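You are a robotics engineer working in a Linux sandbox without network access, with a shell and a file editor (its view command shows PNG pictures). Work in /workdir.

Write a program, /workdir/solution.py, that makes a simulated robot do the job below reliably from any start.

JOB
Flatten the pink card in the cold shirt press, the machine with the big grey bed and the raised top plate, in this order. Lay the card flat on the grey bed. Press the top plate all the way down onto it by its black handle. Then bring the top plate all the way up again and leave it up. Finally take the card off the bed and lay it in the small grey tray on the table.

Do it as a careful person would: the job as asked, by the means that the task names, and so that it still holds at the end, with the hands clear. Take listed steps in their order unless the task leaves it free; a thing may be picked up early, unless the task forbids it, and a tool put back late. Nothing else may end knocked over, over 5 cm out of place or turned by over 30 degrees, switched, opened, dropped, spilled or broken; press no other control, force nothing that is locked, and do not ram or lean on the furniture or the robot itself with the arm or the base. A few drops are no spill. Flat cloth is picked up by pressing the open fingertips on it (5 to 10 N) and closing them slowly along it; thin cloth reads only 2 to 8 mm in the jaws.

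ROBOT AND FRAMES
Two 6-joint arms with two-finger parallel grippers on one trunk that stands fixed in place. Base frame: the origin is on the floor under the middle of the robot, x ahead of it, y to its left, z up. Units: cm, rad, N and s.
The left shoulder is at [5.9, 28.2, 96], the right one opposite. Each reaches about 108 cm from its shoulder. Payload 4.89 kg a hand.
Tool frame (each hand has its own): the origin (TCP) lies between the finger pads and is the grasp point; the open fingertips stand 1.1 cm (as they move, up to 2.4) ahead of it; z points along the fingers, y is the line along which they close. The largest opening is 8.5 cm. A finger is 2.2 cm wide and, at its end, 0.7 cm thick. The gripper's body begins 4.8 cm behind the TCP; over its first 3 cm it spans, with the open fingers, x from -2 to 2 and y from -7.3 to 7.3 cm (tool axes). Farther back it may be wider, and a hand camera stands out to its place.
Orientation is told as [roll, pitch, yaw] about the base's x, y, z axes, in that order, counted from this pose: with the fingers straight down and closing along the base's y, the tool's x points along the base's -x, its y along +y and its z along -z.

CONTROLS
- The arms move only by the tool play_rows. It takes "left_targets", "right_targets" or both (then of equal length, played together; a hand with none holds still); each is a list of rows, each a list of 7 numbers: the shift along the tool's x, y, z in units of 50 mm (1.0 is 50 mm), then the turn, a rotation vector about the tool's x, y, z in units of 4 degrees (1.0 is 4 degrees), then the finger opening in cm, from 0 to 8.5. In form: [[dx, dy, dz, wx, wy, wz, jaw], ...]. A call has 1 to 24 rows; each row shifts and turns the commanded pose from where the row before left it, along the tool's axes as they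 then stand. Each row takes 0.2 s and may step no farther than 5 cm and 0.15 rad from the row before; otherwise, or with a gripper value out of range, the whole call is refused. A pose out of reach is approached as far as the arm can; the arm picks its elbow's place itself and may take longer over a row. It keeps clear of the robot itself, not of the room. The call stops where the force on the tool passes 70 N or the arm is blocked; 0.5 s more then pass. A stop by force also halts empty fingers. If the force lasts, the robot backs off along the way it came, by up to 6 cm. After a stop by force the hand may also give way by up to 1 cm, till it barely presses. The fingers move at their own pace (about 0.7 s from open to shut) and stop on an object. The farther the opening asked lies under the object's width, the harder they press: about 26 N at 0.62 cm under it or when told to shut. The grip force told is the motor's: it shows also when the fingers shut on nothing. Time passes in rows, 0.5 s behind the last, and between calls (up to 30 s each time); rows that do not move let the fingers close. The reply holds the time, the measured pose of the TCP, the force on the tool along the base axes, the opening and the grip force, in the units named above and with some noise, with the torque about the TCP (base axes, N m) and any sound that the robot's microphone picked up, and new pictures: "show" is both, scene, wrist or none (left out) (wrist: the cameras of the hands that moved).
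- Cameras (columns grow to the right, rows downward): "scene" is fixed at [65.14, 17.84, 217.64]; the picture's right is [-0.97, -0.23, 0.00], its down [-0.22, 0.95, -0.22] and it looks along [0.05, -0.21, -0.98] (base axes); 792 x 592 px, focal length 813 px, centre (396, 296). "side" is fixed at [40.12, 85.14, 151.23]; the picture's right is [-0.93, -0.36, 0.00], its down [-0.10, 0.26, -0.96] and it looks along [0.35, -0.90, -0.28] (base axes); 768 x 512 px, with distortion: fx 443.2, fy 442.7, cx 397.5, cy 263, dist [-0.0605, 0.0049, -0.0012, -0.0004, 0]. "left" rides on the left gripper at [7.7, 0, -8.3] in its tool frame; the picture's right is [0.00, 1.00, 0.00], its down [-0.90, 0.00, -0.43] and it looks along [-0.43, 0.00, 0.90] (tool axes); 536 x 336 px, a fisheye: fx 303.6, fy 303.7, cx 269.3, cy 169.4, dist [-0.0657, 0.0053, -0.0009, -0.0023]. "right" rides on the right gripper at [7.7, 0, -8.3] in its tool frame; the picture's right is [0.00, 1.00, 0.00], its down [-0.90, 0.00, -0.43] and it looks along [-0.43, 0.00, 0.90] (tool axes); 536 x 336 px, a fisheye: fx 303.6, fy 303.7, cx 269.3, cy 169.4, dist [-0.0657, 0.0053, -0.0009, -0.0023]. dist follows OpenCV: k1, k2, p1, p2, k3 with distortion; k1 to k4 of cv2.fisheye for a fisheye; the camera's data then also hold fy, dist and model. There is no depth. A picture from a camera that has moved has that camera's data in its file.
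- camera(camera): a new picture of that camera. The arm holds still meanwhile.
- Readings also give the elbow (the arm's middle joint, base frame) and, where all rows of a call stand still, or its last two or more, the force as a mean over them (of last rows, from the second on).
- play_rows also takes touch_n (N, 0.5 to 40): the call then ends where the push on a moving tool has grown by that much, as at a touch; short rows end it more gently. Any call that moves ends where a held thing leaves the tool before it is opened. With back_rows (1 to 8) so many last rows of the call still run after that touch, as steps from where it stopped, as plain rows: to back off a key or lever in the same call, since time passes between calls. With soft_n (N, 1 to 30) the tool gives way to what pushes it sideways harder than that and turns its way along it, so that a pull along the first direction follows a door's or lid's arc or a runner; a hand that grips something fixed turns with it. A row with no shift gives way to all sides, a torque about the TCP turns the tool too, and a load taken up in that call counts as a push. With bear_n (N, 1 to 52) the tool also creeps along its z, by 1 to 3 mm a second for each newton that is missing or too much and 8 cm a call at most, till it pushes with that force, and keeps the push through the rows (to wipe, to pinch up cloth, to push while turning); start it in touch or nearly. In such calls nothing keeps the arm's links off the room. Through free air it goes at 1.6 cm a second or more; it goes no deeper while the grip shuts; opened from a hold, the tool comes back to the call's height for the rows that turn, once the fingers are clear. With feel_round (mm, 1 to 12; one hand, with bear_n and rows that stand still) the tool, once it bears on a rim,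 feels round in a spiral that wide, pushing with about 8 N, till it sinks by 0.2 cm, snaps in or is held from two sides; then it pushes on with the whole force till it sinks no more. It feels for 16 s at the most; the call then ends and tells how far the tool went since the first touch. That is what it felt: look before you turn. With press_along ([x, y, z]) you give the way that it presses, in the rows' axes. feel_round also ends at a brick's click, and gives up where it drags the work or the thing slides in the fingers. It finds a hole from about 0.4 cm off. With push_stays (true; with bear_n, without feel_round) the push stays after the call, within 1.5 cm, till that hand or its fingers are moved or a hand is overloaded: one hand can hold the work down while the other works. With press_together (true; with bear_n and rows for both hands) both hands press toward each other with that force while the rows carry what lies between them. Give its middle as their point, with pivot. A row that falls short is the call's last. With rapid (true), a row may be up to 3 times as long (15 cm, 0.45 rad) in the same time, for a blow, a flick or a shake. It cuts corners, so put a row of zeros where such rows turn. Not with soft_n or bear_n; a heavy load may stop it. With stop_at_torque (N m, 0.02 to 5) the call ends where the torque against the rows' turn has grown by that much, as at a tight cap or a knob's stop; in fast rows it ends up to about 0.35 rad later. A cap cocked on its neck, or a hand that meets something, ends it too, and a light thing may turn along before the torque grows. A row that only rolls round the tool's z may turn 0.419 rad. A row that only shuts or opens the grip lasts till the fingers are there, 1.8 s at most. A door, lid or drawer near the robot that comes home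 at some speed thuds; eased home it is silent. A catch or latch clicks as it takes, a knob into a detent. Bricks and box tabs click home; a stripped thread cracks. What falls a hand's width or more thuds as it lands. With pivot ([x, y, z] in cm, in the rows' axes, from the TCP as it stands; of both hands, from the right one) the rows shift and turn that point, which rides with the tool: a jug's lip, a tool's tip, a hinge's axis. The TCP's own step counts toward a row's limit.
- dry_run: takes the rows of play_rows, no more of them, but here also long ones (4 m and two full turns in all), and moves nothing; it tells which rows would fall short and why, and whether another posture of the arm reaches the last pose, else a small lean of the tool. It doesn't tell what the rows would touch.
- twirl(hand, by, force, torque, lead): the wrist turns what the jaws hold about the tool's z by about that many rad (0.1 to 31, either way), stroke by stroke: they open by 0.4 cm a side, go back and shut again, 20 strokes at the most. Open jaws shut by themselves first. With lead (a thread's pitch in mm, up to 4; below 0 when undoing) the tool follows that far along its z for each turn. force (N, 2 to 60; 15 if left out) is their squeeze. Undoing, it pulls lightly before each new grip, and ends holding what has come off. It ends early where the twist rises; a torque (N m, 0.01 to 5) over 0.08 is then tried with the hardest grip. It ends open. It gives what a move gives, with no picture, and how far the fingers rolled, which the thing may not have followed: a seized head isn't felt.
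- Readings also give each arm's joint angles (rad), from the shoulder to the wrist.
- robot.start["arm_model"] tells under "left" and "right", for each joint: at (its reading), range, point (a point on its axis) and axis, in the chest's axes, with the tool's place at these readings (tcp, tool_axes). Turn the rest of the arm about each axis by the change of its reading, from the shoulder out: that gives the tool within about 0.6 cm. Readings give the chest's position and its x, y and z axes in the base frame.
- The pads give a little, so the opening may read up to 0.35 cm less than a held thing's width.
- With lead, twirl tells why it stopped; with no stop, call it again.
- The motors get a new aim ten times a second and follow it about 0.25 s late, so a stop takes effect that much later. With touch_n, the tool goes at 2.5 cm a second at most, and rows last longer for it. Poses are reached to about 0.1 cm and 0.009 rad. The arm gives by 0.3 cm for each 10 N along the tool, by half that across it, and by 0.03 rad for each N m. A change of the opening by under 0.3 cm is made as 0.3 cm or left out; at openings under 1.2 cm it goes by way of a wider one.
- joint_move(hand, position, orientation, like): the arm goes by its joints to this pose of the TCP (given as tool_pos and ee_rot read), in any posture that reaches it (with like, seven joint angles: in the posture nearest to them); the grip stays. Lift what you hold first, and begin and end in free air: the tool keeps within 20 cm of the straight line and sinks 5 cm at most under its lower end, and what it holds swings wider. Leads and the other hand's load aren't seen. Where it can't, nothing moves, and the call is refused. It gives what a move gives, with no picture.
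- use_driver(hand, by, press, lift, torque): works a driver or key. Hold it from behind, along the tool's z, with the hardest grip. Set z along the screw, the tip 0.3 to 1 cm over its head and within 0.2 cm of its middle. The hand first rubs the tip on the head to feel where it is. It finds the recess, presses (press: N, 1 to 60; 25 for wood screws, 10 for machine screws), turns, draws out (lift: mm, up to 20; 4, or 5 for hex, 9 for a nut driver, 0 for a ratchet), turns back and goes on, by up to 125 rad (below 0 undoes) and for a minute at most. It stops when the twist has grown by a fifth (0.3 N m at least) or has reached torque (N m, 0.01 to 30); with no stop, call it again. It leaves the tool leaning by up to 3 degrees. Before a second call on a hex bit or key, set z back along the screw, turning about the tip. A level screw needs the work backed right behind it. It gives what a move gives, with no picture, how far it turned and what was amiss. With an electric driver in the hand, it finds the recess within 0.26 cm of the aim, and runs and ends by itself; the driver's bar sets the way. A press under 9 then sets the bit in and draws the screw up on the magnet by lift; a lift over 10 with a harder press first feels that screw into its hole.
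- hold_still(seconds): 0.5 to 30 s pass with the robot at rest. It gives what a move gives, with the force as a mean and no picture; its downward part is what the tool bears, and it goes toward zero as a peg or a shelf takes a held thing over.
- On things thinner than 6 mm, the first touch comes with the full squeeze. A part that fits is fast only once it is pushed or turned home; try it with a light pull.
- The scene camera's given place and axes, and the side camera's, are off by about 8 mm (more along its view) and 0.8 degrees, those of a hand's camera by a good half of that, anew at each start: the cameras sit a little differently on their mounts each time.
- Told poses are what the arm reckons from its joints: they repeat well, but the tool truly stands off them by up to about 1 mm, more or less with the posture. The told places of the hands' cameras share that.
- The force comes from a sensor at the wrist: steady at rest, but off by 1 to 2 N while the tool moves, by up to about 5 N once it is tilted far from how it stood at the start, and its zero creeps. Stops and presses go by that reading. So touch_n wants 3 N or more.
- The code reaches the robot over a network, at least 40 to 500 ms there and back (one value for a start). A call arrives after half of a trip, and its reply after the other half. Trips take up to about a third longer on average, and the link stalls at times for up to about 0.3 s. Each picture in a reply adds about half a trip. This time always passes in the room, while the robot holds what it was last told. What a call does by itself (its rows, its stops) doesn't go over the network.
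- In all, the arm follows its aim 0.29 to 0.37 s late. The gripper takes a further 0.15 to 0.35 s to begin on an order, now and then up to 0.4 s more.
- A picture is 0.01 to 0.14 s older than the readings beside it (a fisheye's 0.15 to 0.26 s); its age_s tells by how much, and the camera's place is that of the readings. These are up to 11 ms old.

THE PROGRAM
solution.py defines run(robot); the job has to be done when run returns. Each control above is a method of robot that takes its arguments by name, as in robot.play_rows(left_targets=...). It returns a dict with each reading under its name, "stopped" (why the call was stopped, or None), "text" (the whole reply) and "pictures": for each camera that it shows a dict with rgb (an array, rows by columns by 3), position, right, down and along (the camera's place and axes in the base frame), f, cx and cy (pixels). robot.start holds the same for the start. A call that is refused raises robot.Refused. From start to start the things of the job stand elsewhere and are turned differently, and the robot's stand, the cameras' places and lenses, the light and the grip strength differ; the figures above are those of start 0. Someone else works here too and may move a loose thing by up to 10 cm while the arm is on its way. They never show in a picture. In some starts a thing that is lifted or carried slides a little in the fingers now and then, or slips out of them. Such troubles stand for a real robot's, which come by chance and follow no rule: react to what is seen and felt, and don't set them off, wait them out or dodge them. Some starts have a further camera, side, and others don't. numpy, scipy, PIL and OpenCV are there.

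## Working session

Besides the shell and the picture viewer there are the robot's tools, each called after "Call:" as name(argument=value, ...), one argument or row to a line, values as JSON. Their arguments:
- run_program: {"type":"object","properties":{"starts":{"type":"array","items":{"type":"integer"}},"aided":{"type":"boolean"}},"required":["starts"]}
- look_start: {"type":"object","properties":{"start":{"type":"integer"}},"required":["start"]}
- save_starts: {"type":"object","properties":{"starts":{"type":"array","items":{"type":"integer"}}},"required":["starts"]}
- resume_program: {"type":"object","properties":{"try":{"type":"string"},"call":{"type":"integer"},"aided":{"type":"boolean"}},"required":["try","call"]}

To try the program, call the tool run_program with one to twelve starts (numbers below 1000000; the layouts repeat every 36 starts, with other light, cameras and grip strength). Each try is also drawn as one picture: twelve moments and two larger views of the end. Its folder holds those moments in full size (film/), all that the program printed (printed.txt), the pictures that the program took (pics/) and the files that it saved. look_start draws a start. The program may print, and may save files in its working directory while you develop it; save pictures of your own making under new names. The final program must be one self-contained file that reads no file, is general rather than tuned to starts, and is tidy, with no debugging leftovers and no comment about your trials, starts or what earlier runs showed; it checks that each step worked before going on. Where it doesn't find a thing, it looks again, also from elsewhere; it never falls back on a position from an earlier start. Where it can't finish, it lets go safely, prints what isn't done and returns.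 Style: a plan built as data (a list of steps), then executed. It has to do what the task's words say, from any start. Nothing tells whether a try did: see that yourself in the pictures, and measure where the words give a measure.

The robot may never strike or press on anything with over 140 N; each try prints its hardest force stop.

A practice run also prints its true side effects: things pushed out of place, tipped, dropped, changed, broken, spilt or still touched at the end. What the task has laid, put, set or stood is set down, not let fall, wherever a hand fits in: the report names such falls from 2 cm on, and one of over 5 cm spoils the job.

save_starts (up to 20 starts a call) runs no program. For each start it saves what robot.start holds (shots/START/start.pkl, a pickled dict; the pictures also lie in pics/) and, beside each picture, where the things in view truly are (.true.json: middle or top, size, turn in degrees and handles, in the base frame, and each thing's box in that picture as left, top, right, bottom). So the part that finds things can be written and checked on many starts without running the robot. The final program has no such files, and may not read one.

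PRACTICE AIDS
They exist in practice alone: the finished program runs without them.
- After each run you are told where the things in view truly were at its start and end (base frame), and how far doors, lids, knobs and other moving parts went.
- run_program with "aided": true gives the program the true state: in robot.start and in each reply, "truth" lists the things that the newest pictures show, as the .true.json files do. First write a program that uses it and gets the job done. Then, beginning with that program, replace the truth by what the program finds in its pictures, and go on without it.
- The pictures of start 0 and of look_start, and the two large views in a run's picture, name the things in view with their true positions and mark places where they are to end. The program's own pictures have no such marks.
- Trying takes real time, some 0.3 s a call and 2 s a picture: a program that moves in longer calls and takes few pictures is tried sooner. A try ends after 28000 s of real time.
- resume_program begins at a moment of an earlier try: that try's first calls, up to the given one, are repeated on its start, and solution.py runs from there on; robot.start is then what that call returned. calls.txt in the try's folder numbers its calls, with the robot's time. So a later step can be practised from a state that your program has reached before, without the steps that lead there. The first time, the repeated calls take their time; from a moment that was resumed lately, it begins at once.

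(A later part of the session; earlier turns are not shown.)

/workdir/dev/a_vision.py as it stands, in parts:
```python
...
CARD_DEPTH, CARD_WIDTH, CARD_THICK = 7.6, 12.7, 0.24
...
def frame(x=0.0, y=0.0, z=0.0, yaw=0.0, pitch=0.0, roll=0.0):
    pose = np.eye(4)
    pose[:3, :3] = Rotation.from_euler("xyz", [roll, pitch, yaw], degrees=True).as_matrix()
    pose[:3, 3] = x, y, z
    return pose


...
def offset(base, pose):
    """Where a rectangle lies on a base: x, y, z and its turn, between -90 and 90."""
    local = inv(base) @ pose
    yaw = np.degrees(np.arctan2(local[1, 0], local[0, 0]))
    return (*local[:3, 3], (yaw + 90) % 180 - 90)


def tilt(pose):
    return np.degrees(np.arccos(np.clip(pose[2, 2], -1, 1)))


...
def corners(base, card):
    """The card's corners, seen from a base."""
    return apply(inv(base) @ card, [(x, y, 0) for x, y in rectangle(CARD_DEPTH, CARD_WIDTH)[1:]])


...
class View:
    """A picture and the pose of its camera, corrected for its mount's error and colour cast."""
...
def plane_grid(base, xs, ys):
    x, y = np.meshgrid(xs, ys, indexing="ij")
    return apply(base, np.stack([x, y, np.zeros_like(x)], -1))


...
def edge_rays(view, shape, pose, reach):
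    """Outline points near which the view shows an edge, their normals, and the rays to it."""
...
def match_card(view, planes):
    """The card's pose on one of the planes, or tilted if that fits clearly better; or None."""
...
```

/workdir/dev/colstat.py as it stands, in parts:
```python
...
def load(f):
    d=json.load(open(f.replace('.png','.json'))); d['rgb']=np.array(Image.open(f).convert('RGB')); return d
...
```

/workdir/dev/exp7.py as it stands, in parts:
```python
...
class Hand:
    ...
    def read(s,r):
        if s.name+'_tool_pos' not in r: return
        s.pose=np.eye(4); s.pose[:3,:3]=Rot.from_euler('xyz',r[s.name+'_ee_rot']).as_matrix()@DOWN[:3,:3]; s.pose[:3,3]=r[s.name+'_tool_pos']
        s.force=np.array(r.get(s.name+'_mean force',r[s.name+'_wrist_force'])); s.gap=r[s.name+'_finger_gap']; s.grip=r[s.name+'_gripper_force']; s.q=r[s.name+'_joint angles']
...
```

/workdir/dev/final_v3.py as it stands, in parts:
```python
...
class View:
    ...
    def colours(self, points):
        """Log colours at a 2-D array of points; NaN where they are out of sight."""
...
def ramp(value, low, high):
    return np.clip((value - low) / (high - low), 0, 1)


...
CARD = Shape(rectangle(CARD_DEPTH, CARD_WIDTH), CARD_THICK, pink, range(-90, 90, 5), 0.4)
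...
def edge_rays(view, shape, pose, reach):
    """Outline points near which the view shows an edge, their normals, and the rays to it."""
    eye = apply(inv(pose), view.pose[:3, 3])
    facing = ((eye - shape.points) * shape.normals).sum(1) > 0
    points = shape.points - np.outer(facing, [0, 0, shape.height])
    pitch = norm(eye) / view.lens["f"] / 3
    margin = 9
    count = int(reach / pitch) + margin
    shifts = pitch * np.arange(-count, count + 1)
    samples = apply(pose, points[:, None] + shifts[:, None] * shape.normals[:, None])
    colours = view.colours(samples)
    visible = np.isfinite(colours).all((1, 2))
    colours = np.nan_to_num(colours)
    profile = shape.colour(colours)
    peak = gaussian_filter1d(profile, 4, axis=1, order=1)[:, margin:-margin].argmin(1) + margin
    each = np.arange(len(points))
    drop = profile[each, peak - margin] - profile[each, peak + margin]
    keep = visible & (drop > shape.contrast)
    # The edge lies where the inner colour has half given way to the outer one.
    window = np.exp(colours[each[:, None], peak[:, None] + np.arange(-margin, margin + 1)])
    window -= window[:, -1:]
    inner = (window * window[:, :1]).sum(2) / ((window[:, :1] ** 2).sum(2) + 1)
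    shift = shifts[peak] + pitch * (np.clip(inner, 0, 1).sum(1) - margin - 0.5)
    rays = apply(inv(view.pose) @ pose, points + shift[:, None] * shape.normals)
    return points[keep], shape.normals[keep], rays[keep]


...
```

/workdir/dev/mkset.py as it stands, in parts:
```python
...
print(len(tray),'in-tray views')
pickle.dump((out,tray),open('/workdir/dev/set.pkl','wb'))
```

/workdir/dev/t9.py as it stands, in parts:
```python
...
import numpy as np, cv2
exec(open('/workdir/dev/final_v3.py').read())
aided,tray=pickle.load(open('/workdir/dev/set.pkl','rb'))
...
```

View /workdir/dev/m1.png

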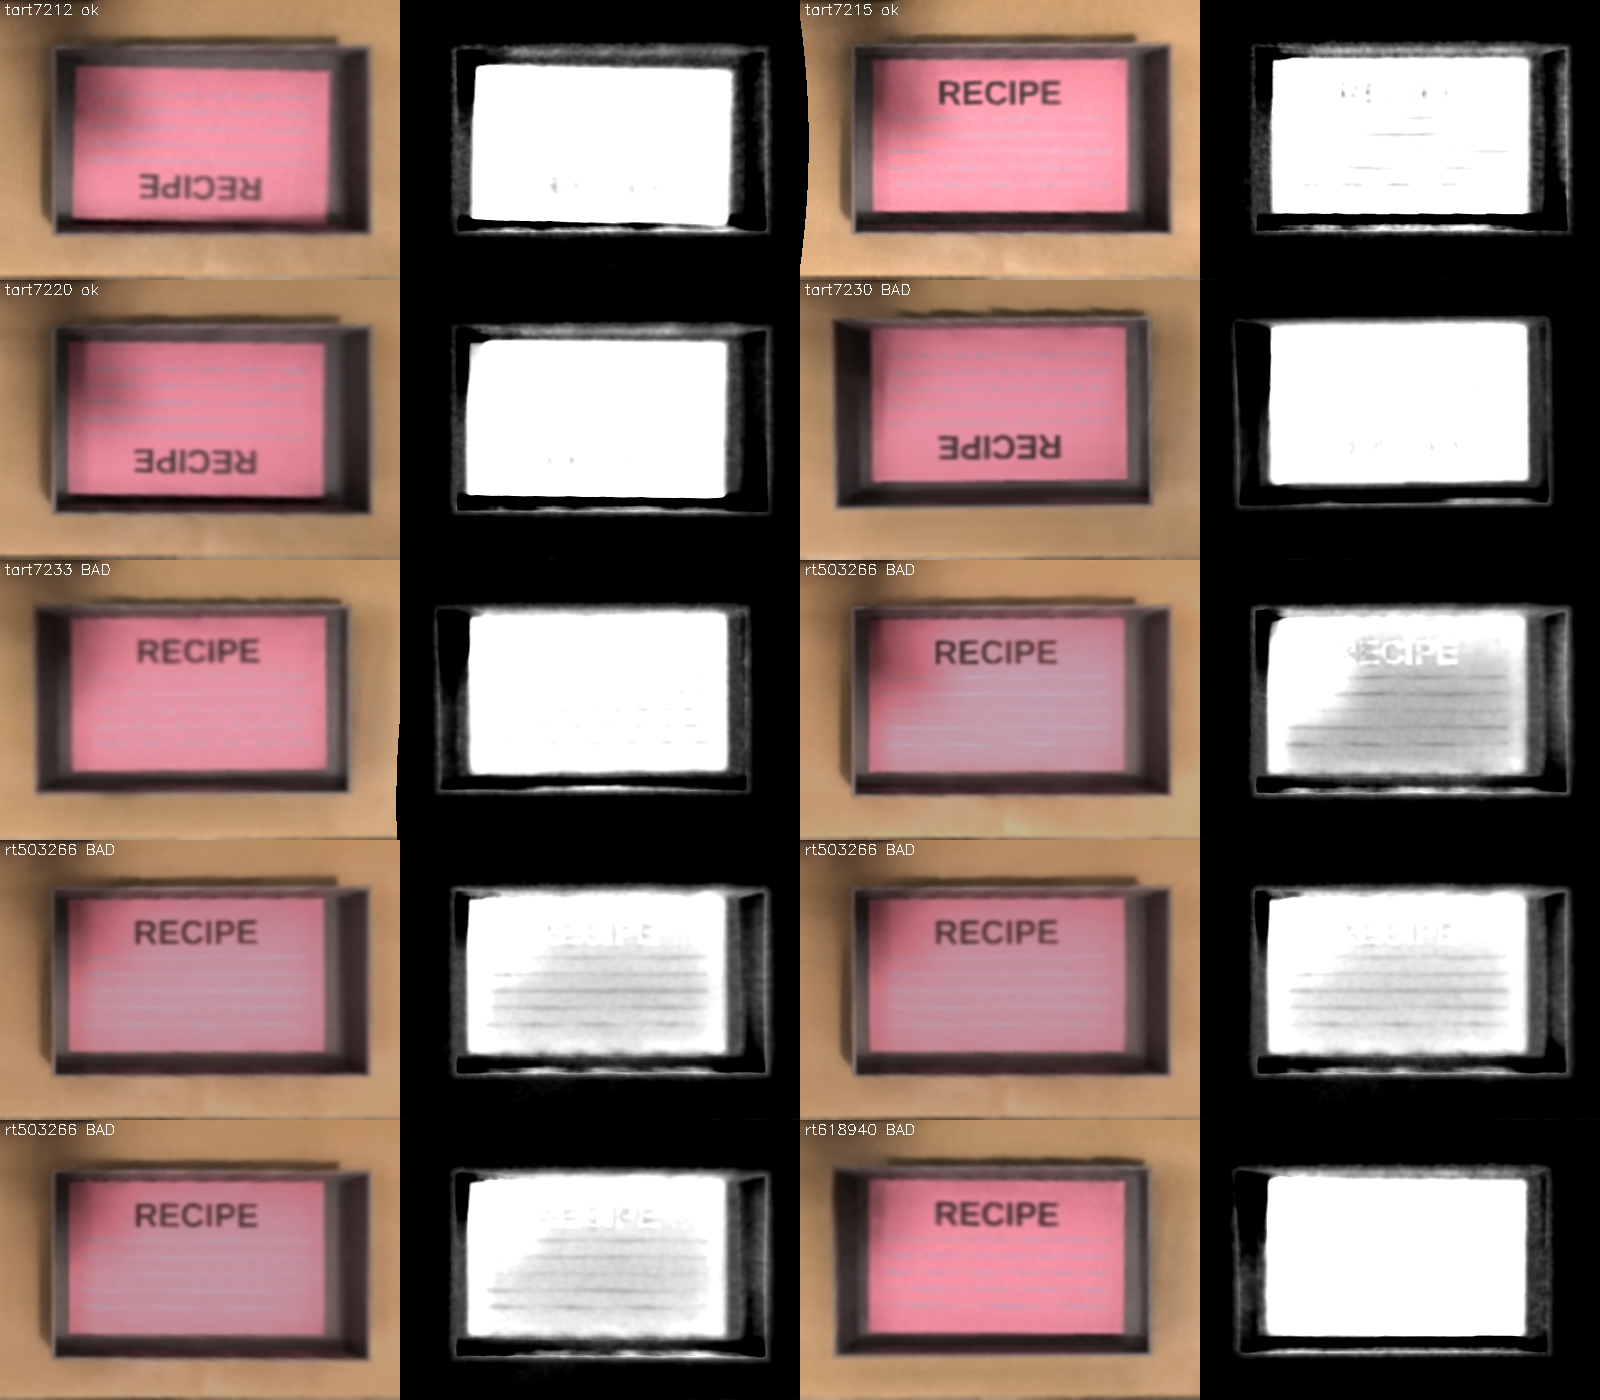

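```bash
cd /workdir && python3 - <<'EOF'
s=open('dev/final_v3.py').read()
old="    profile = shape.colour(colours)\n"
for name,new in {
 'A':old+"    if shape is CARD:\n        brightest = np.where(profile > 0.5, colours[..., 0], 0).max(1, keepdims=True)\n        profile *= np.exp(2 * np.minimum(colours[..., 0] - brightest, 0))\n",
 'B':old+"    if shape is CARD:\n        brightest = np.where(profile > 0.5, colours[..., 0], 0).max(1, keepdims=True)\n        profile *= ramp(colours[..., 0] - brightest, -0.7, -0.2)\n",
 'C':old+"    if shape is CARD:\n        brightest = np.where(profile > 0.5, colours[..., 0], 0).max(1, keepdims=True)\n        profile *= ramp(colours[..., 0] - brightest, -0.9, -0.1)\n",
}.items():
    open(f'/tmp/v{name}.py','w').write(s.replace(old,new))
EOF
for v in A B C; do echo == $v; python3 dev/evalset.py /tmp/v$v.py all; done; echo == v3;  python3 dev/evalset.py dev/final_v3.py all | tail -4
```

```text
== A
gain 0 wrong 0 of 61 flat share: min 0.56 median 0.84
    034_start702155 flat 0.56 tilt 0.97 ok True 8.9 [-0.23  0.23 -1.76  1.27]
    033_start144030 flat 0.70 tilt 1.00 ok True 7.5 [-0.1  -0.11 -1.76 -0.59]
    033_start144017 flat 0.71 tilt 1.00 ok True 7.8 [-0.09  0.1  -1.76 -0.63]
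    034_start955604 flat 0.72 tilt 1.00 ok True 8.4 [-0.28  0.03 -1.76  1.46]
    023_start36023 flat 0.76 tilt 1.00 ok True 5.9 [-0.17  0.09 -1.76  0.52]
gain 0.12 wrong 0 of 61 flat share: min 0.54 median 0.82
    034_start503266 flat 0.54 tilt 0.99 ok True 0.5 [ 0.19 -0.05 -1.76  0.07]
    034_start702155 flat 0.56 tilt 0.99 ok True 9.0 [-0.23  0.23 -1.76  1.27]
    034_start503266 flat 0.59 tilt 1.00 ok True 0.3 [ 0.27  0.16 -1.76  0.36]
    034_start503266 flat 0.59 tilt 1.00 ok True 0.7 [ 0.12  0.16 -1.76  0.14]
    034_start503266 flat 0.65 tilt 1.00 ok True 0.5 [ 0.19  0.17 -1.76 -0.08]
gain -0.3 wrong 0 of 61 flat share: min 0.56 median 0.84
    034_start702155 flat 0.56 tilt 0.97 ok True 8.9 [-0.23  0.23 -1.76  1.27]
    033_start144030 flat 0.70 tilt 1.00 ok True 7.5 [-0.1  -0.11 -1.76 -0.57]
    033_start144017 flat 0.71 tilt 1.00 ok True 7.8 [-0.09  0.1  -1.76 -0.64]
    034_start955604 flat 0.72 tilt 1.00 ok True 8.4 [-0.28  0.03 -1.76  1.46]
    023_start36023 flat 0.76 tilt 1.00 ok True 5.9 [-0.18  0.09 -1.76  0.53]
find_card flat 614 none 35 err 50/90/100 [ 0.13  0.61 12.75] tilt err [ 0.    0.86 18.76]
find_card tilted 368 none 14 err 50/90/100 [ 0.19  1.89 12.92] tilt err [108.6 158.2 180. ]
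press_down 146 err [0.16 0.24 0.45] contrast [0.8  0.84 0.92] share [0.5  0.67 0.89]
grip_card 63 err [0.21 0.28 0.47] contrast [0.75 0.8  0.94] share [0.96 1.   1.  ]
== B
gain 0 wrong 0 of 61 flat share: min 0.54 median 0.81
    022_start7234 flat 0.54 tilt 0.96 ok True 5.8 [-0.25  0.08 -1.76  0.02]
    034_start503266 flat 0.61 tilt 1.00 ok True 0.5 [ 0.2  -0.03 -1.76  0.1 ]
    034_start702155 flat 0.61 tilt 1.00 ok True 8.8 [-0.23  0.23 -1.76  1.19]
    033_start144030 flat 0.71 tilt 1.00 ok True 7.1 [-0.11 -0.11 -1.76 -0.48]
    033_start144017 flat 0.72 tilt 1.00 ok True 7.4 [-0.11  0.1  -1.76 -0.48]
gain 0.12 wrong 0 of 61 flat share: min 0.53 median 0.81
    034_start503266 flat 0.55 tilt 1.00 ok True 0.9 [ 0.12  0.16 -1.76  0.11]
    034_start503266 flat 0.56 tilt 1.00 ok True 0.5 [ 0.27  0.16 -1.76  0.33]
    022_start7234 flat 0.54 tilt 0.96 ok True 5.8 [-0.14  0.08 -1.76 -0.14]
    034_start503266 flat 0.53 tilt 0.94 ok True 0.4 [ 0.16 -0.08 -1.76  0.04]
    034_start503266 flat 0.59 tilt 1.00 ok True 0.5 [ 0.18  0.17 -1.76 -0.06]
gain -0.3 wrong 0 of 61 flat share: min 0.55 median 0.81
    022_start7234 flat 0.55 tilt 0.96 ok True 5.8 [-0.24  0.08 -1.76  0.02]
    034_start503266 flat 0.60 tilt 1.00 ok True 0.5 [ 0.2  -0.03 -1.76  0.13]
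    034_start702155 flat 0.61 tilt 1.00 ok True 8.7 [-0.23  0.23 -1.76  1.18]
    033_start144030 flat 0.71 tilt 1.00 ok True 7.0 [-0.11 -0.11 -1.76 -0.48]
    033_start144017 flat 0.72 tilt 1.00 ok True 7.4 [-0.11  0.1  -1.76 -0.49]
find_card flat 614 none 35 err 50/90/100 [ 0.13  0.6  12.76] tilt err [ 0.    1.18 18.47]
find_card tilted 368 none 14 err 50/90/100 [ 0.2   1.98 12.91] tilt err [108.75 158.2  180.  ]
press_down 146 err [0.16 0.25 0.47] contrast [0.8  0.84 0.92] share [0.5  0.64 0.85]
grip_card 63 err [0.22 0.3  0.54] contrast [0.75 0.8  0.94] share [0.71 0.91 1.  ]
== C
gain 0 wrong 0 of 61 flat share: min 0.61 median 0.81
    034_start503266 flat 0.61 tilt 1.00 ok True 0.6 [ 0.2  -0.02 -1.76  0.07]
    034_start702155 flat 0.64 tilt 1.00 ok True 8.7 [-0.23  0.23 -1.76  1.11]
    033_start144030 flat 0.69 tilt 1.00 ok True 6.9 [-0.23 -0.08 -1.76  1.11]
    033_start144017 flat 0.72 tilt 1.00 ok True 7.2 [-0.12  0.1  -1.76 -0.38]
    034_start503266 flat 0.72 tilt 1.00 ok True 0.6 [ 0.06  0.15 -1.76 -0.31]
gain 0.12 wrong 0 of 61 flat share: min 0.50 median 0.81
    034_start503266 flat 0.55 tilt 1.00 ok True 0.5 [ 0.27  0.16 -1.76  0.34]
    034_start503266 flat 0.57 tilt 1.00 ok True 0.9 [ 0.02  0.16 -1.76 -0.41]
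    034_start503266 flat 0.50 tilt 0.91 ok True 0.5 [ 0.15 -0.06 -1.76  0.07]
    034_start503266 flat 0.59 tilt 1.00 ok True 0.6 [ 0.17  0.17 -1.76 -0.08]
    034_start702155 flat 0.64 tilt 1.00 ok True 8.7 [-0.23  0.23 -1.76  1.11]
gain -0.3 wrong 0 of 61 flat share: min 0.61 median 0.81
    034_start503266 flat 0.61 tilt 1.00 ok True 0.6 [ 0.2  -0.02 -1.76  0.09]
    034_start702155 flat 0.64 tilt 1.00 ok True 8.6 [-0.23  0.23 -1.76  1.11]
    033_start144017 flat 0.69 tilt 1.00 ok True 7.2 [-0.18  0.03 -1.76  1.06]
    033_start144030 flat 0.69 tilt 1.00 ok True 6.9 [-0.23 -0.08 -1.76  1.1 ]
    034_start503266 flat 0.72 tilt 1.00 ok True 0.6 [ 0.06  0.15 -1.76 -0.32]
find_card flat 614 none 35 err 50/90/100 [ 0.13  0.6  12.76] tilt err [ 0.    1.09 18.33]
find_card tilted 368 none 14 err 50/90/100 [ 0.2   1.91 12.91] tilt err [108.81 158.2  180.  ]
press_down 146 err [0.16 0.24 0.46] contrast [0.8  0.84 0.92] share [0.5  0.65 0.87]
grip_card 63 err [0.22 0.3  0.51] contrast [0.75 0.8  0.94] share [0.88 0.94 1.  ]
== v3
find_card flat 614 none 35 err 50/90/100 [ 0.13  0.87 12.77] tilt err [0.   1.26 8.22]
find_card tilted 368 none 14 err 50/90/100 [ 0.25  2.   12.91] tilt err [111.43 157.9  180.  ]
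press_down 146 err [0.16 0.24 0.42] contrast [0.8  0.84 0.92] share [0.5  0.6  0.81]
grip_card 63 err [0.22 0.31 0.5 ] contrast [0.75 0.8  0.94] share [0.62 0.81 0.99]
```

```bash
cd /workdir && ls runs/034_start702155 runs/034_start702155/film; cat > dev/t9.py <<'EOF'
import pickle,sys
import numpy as np, cv2
exec(open('/tmp/vA.py').read())
aided,tray=pickle.load(open('/workdir/dev/set.pkl','rb'))
tiles=[]
for o in tray:
    v=View(o['pic'],o['mount'],o['cast']); plane=o['table']@frame(*offset(o['table'],o['tray'])[:2],CARD_THICK)
    card=match_card(v,[plane])
    if tilt(card)<3: continue
    print(o['run'],round(tilt(card),1),corners(o['table'],card)[:,2].round(2), np.round(offset(o['tray'],card),2))
    base=o['table']@frame(*offset(o['table'],o['tray'])[:2],CARD_THICK+0.3,offset(o['table'],o['tray'])[3])
    X=np.arange(7,-7,-.04);Y=np.arange(10,-10,-.04)
    g=plane_grid(base,X,Y)
    c=v.colours(g); im=np.clip(np.exp(np.nan_to_num(c))-4,0,255).astype(np.uint8)[...,::-1].copy()
    pts,n,rays=edge_rays(v,CARD,card,0.3)
    loc=inv(base)@v.pose; eye=loc[:3,3]; r=rays@loc[:3,:3].T; h=eye-r*(eye[2]/r[:,2])[:,None]
    for x,y,_ in h: cv2.circle(im,(int((10-y)/.04),int((7-x)/.04)),1,(0,255,0),-1)
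    cv2.putText(im,o['run'][-8:],(4,14),0,.5,(255,255,255),1)
    tiles.append(im)
t=tiles[:9]
while len(t)%3: t.append(t[0]*0)
cv2.imwrite('/workdir/dev/m1.png',np.vstack([np.hstack(t[i:i+3]) for i in range(0,len(t),3)]))
EOF
python3 dev/t9.py
```

```text
runs/034_start702155:
calls.txt
film
film.png
pics
printed.txt
solution.py

runs/034_start702155/film:
00_0s.png
01_15s.png
02_44s.png
03_60s.png
04_79s.png
05_103s.png
06_128s.png
07_168s.png
08_203s.png
09_242s.png
10_303s.png
11_341s.png
022_start7227 5.7 [ 0.55 -0.65 -0.41  0.8 ] [-0.13  0.42 -1.93  0.39]
022_start7234 6.5 [ 0.41 -0.98 -0.79  0.61] [-0.19  0.2  -2.19 -0.69]
023_start36023 5.9 [ 0.52 -0.75 -0.58  0.69] [-0.13  0.23 -2.03  0.08]
033_start144017 7.8 [ 0.63 -1.07 -0.87  0.82] [-0.12  0.25 -2.12  0.27]
033_start144030 7.5 [ 0.35 -1.23 -0.93  0.64] [-0.13 -0.07 -2.29  0.1 ]
034_start144019 5.6 [ 0.47 -0.75 -0.58  0.63] [-0.18  0.09 -2.06 -1.23]
034_start702155 8.9 [ 0.46 -1.44 -1.13  0.77] [-0.11  0.26 -2.33  0.03]
034_start955604 8.4 [ 0.41 -1.37 -1.05  0.73] [-0.17  0.07 -2.32  0.24]
```

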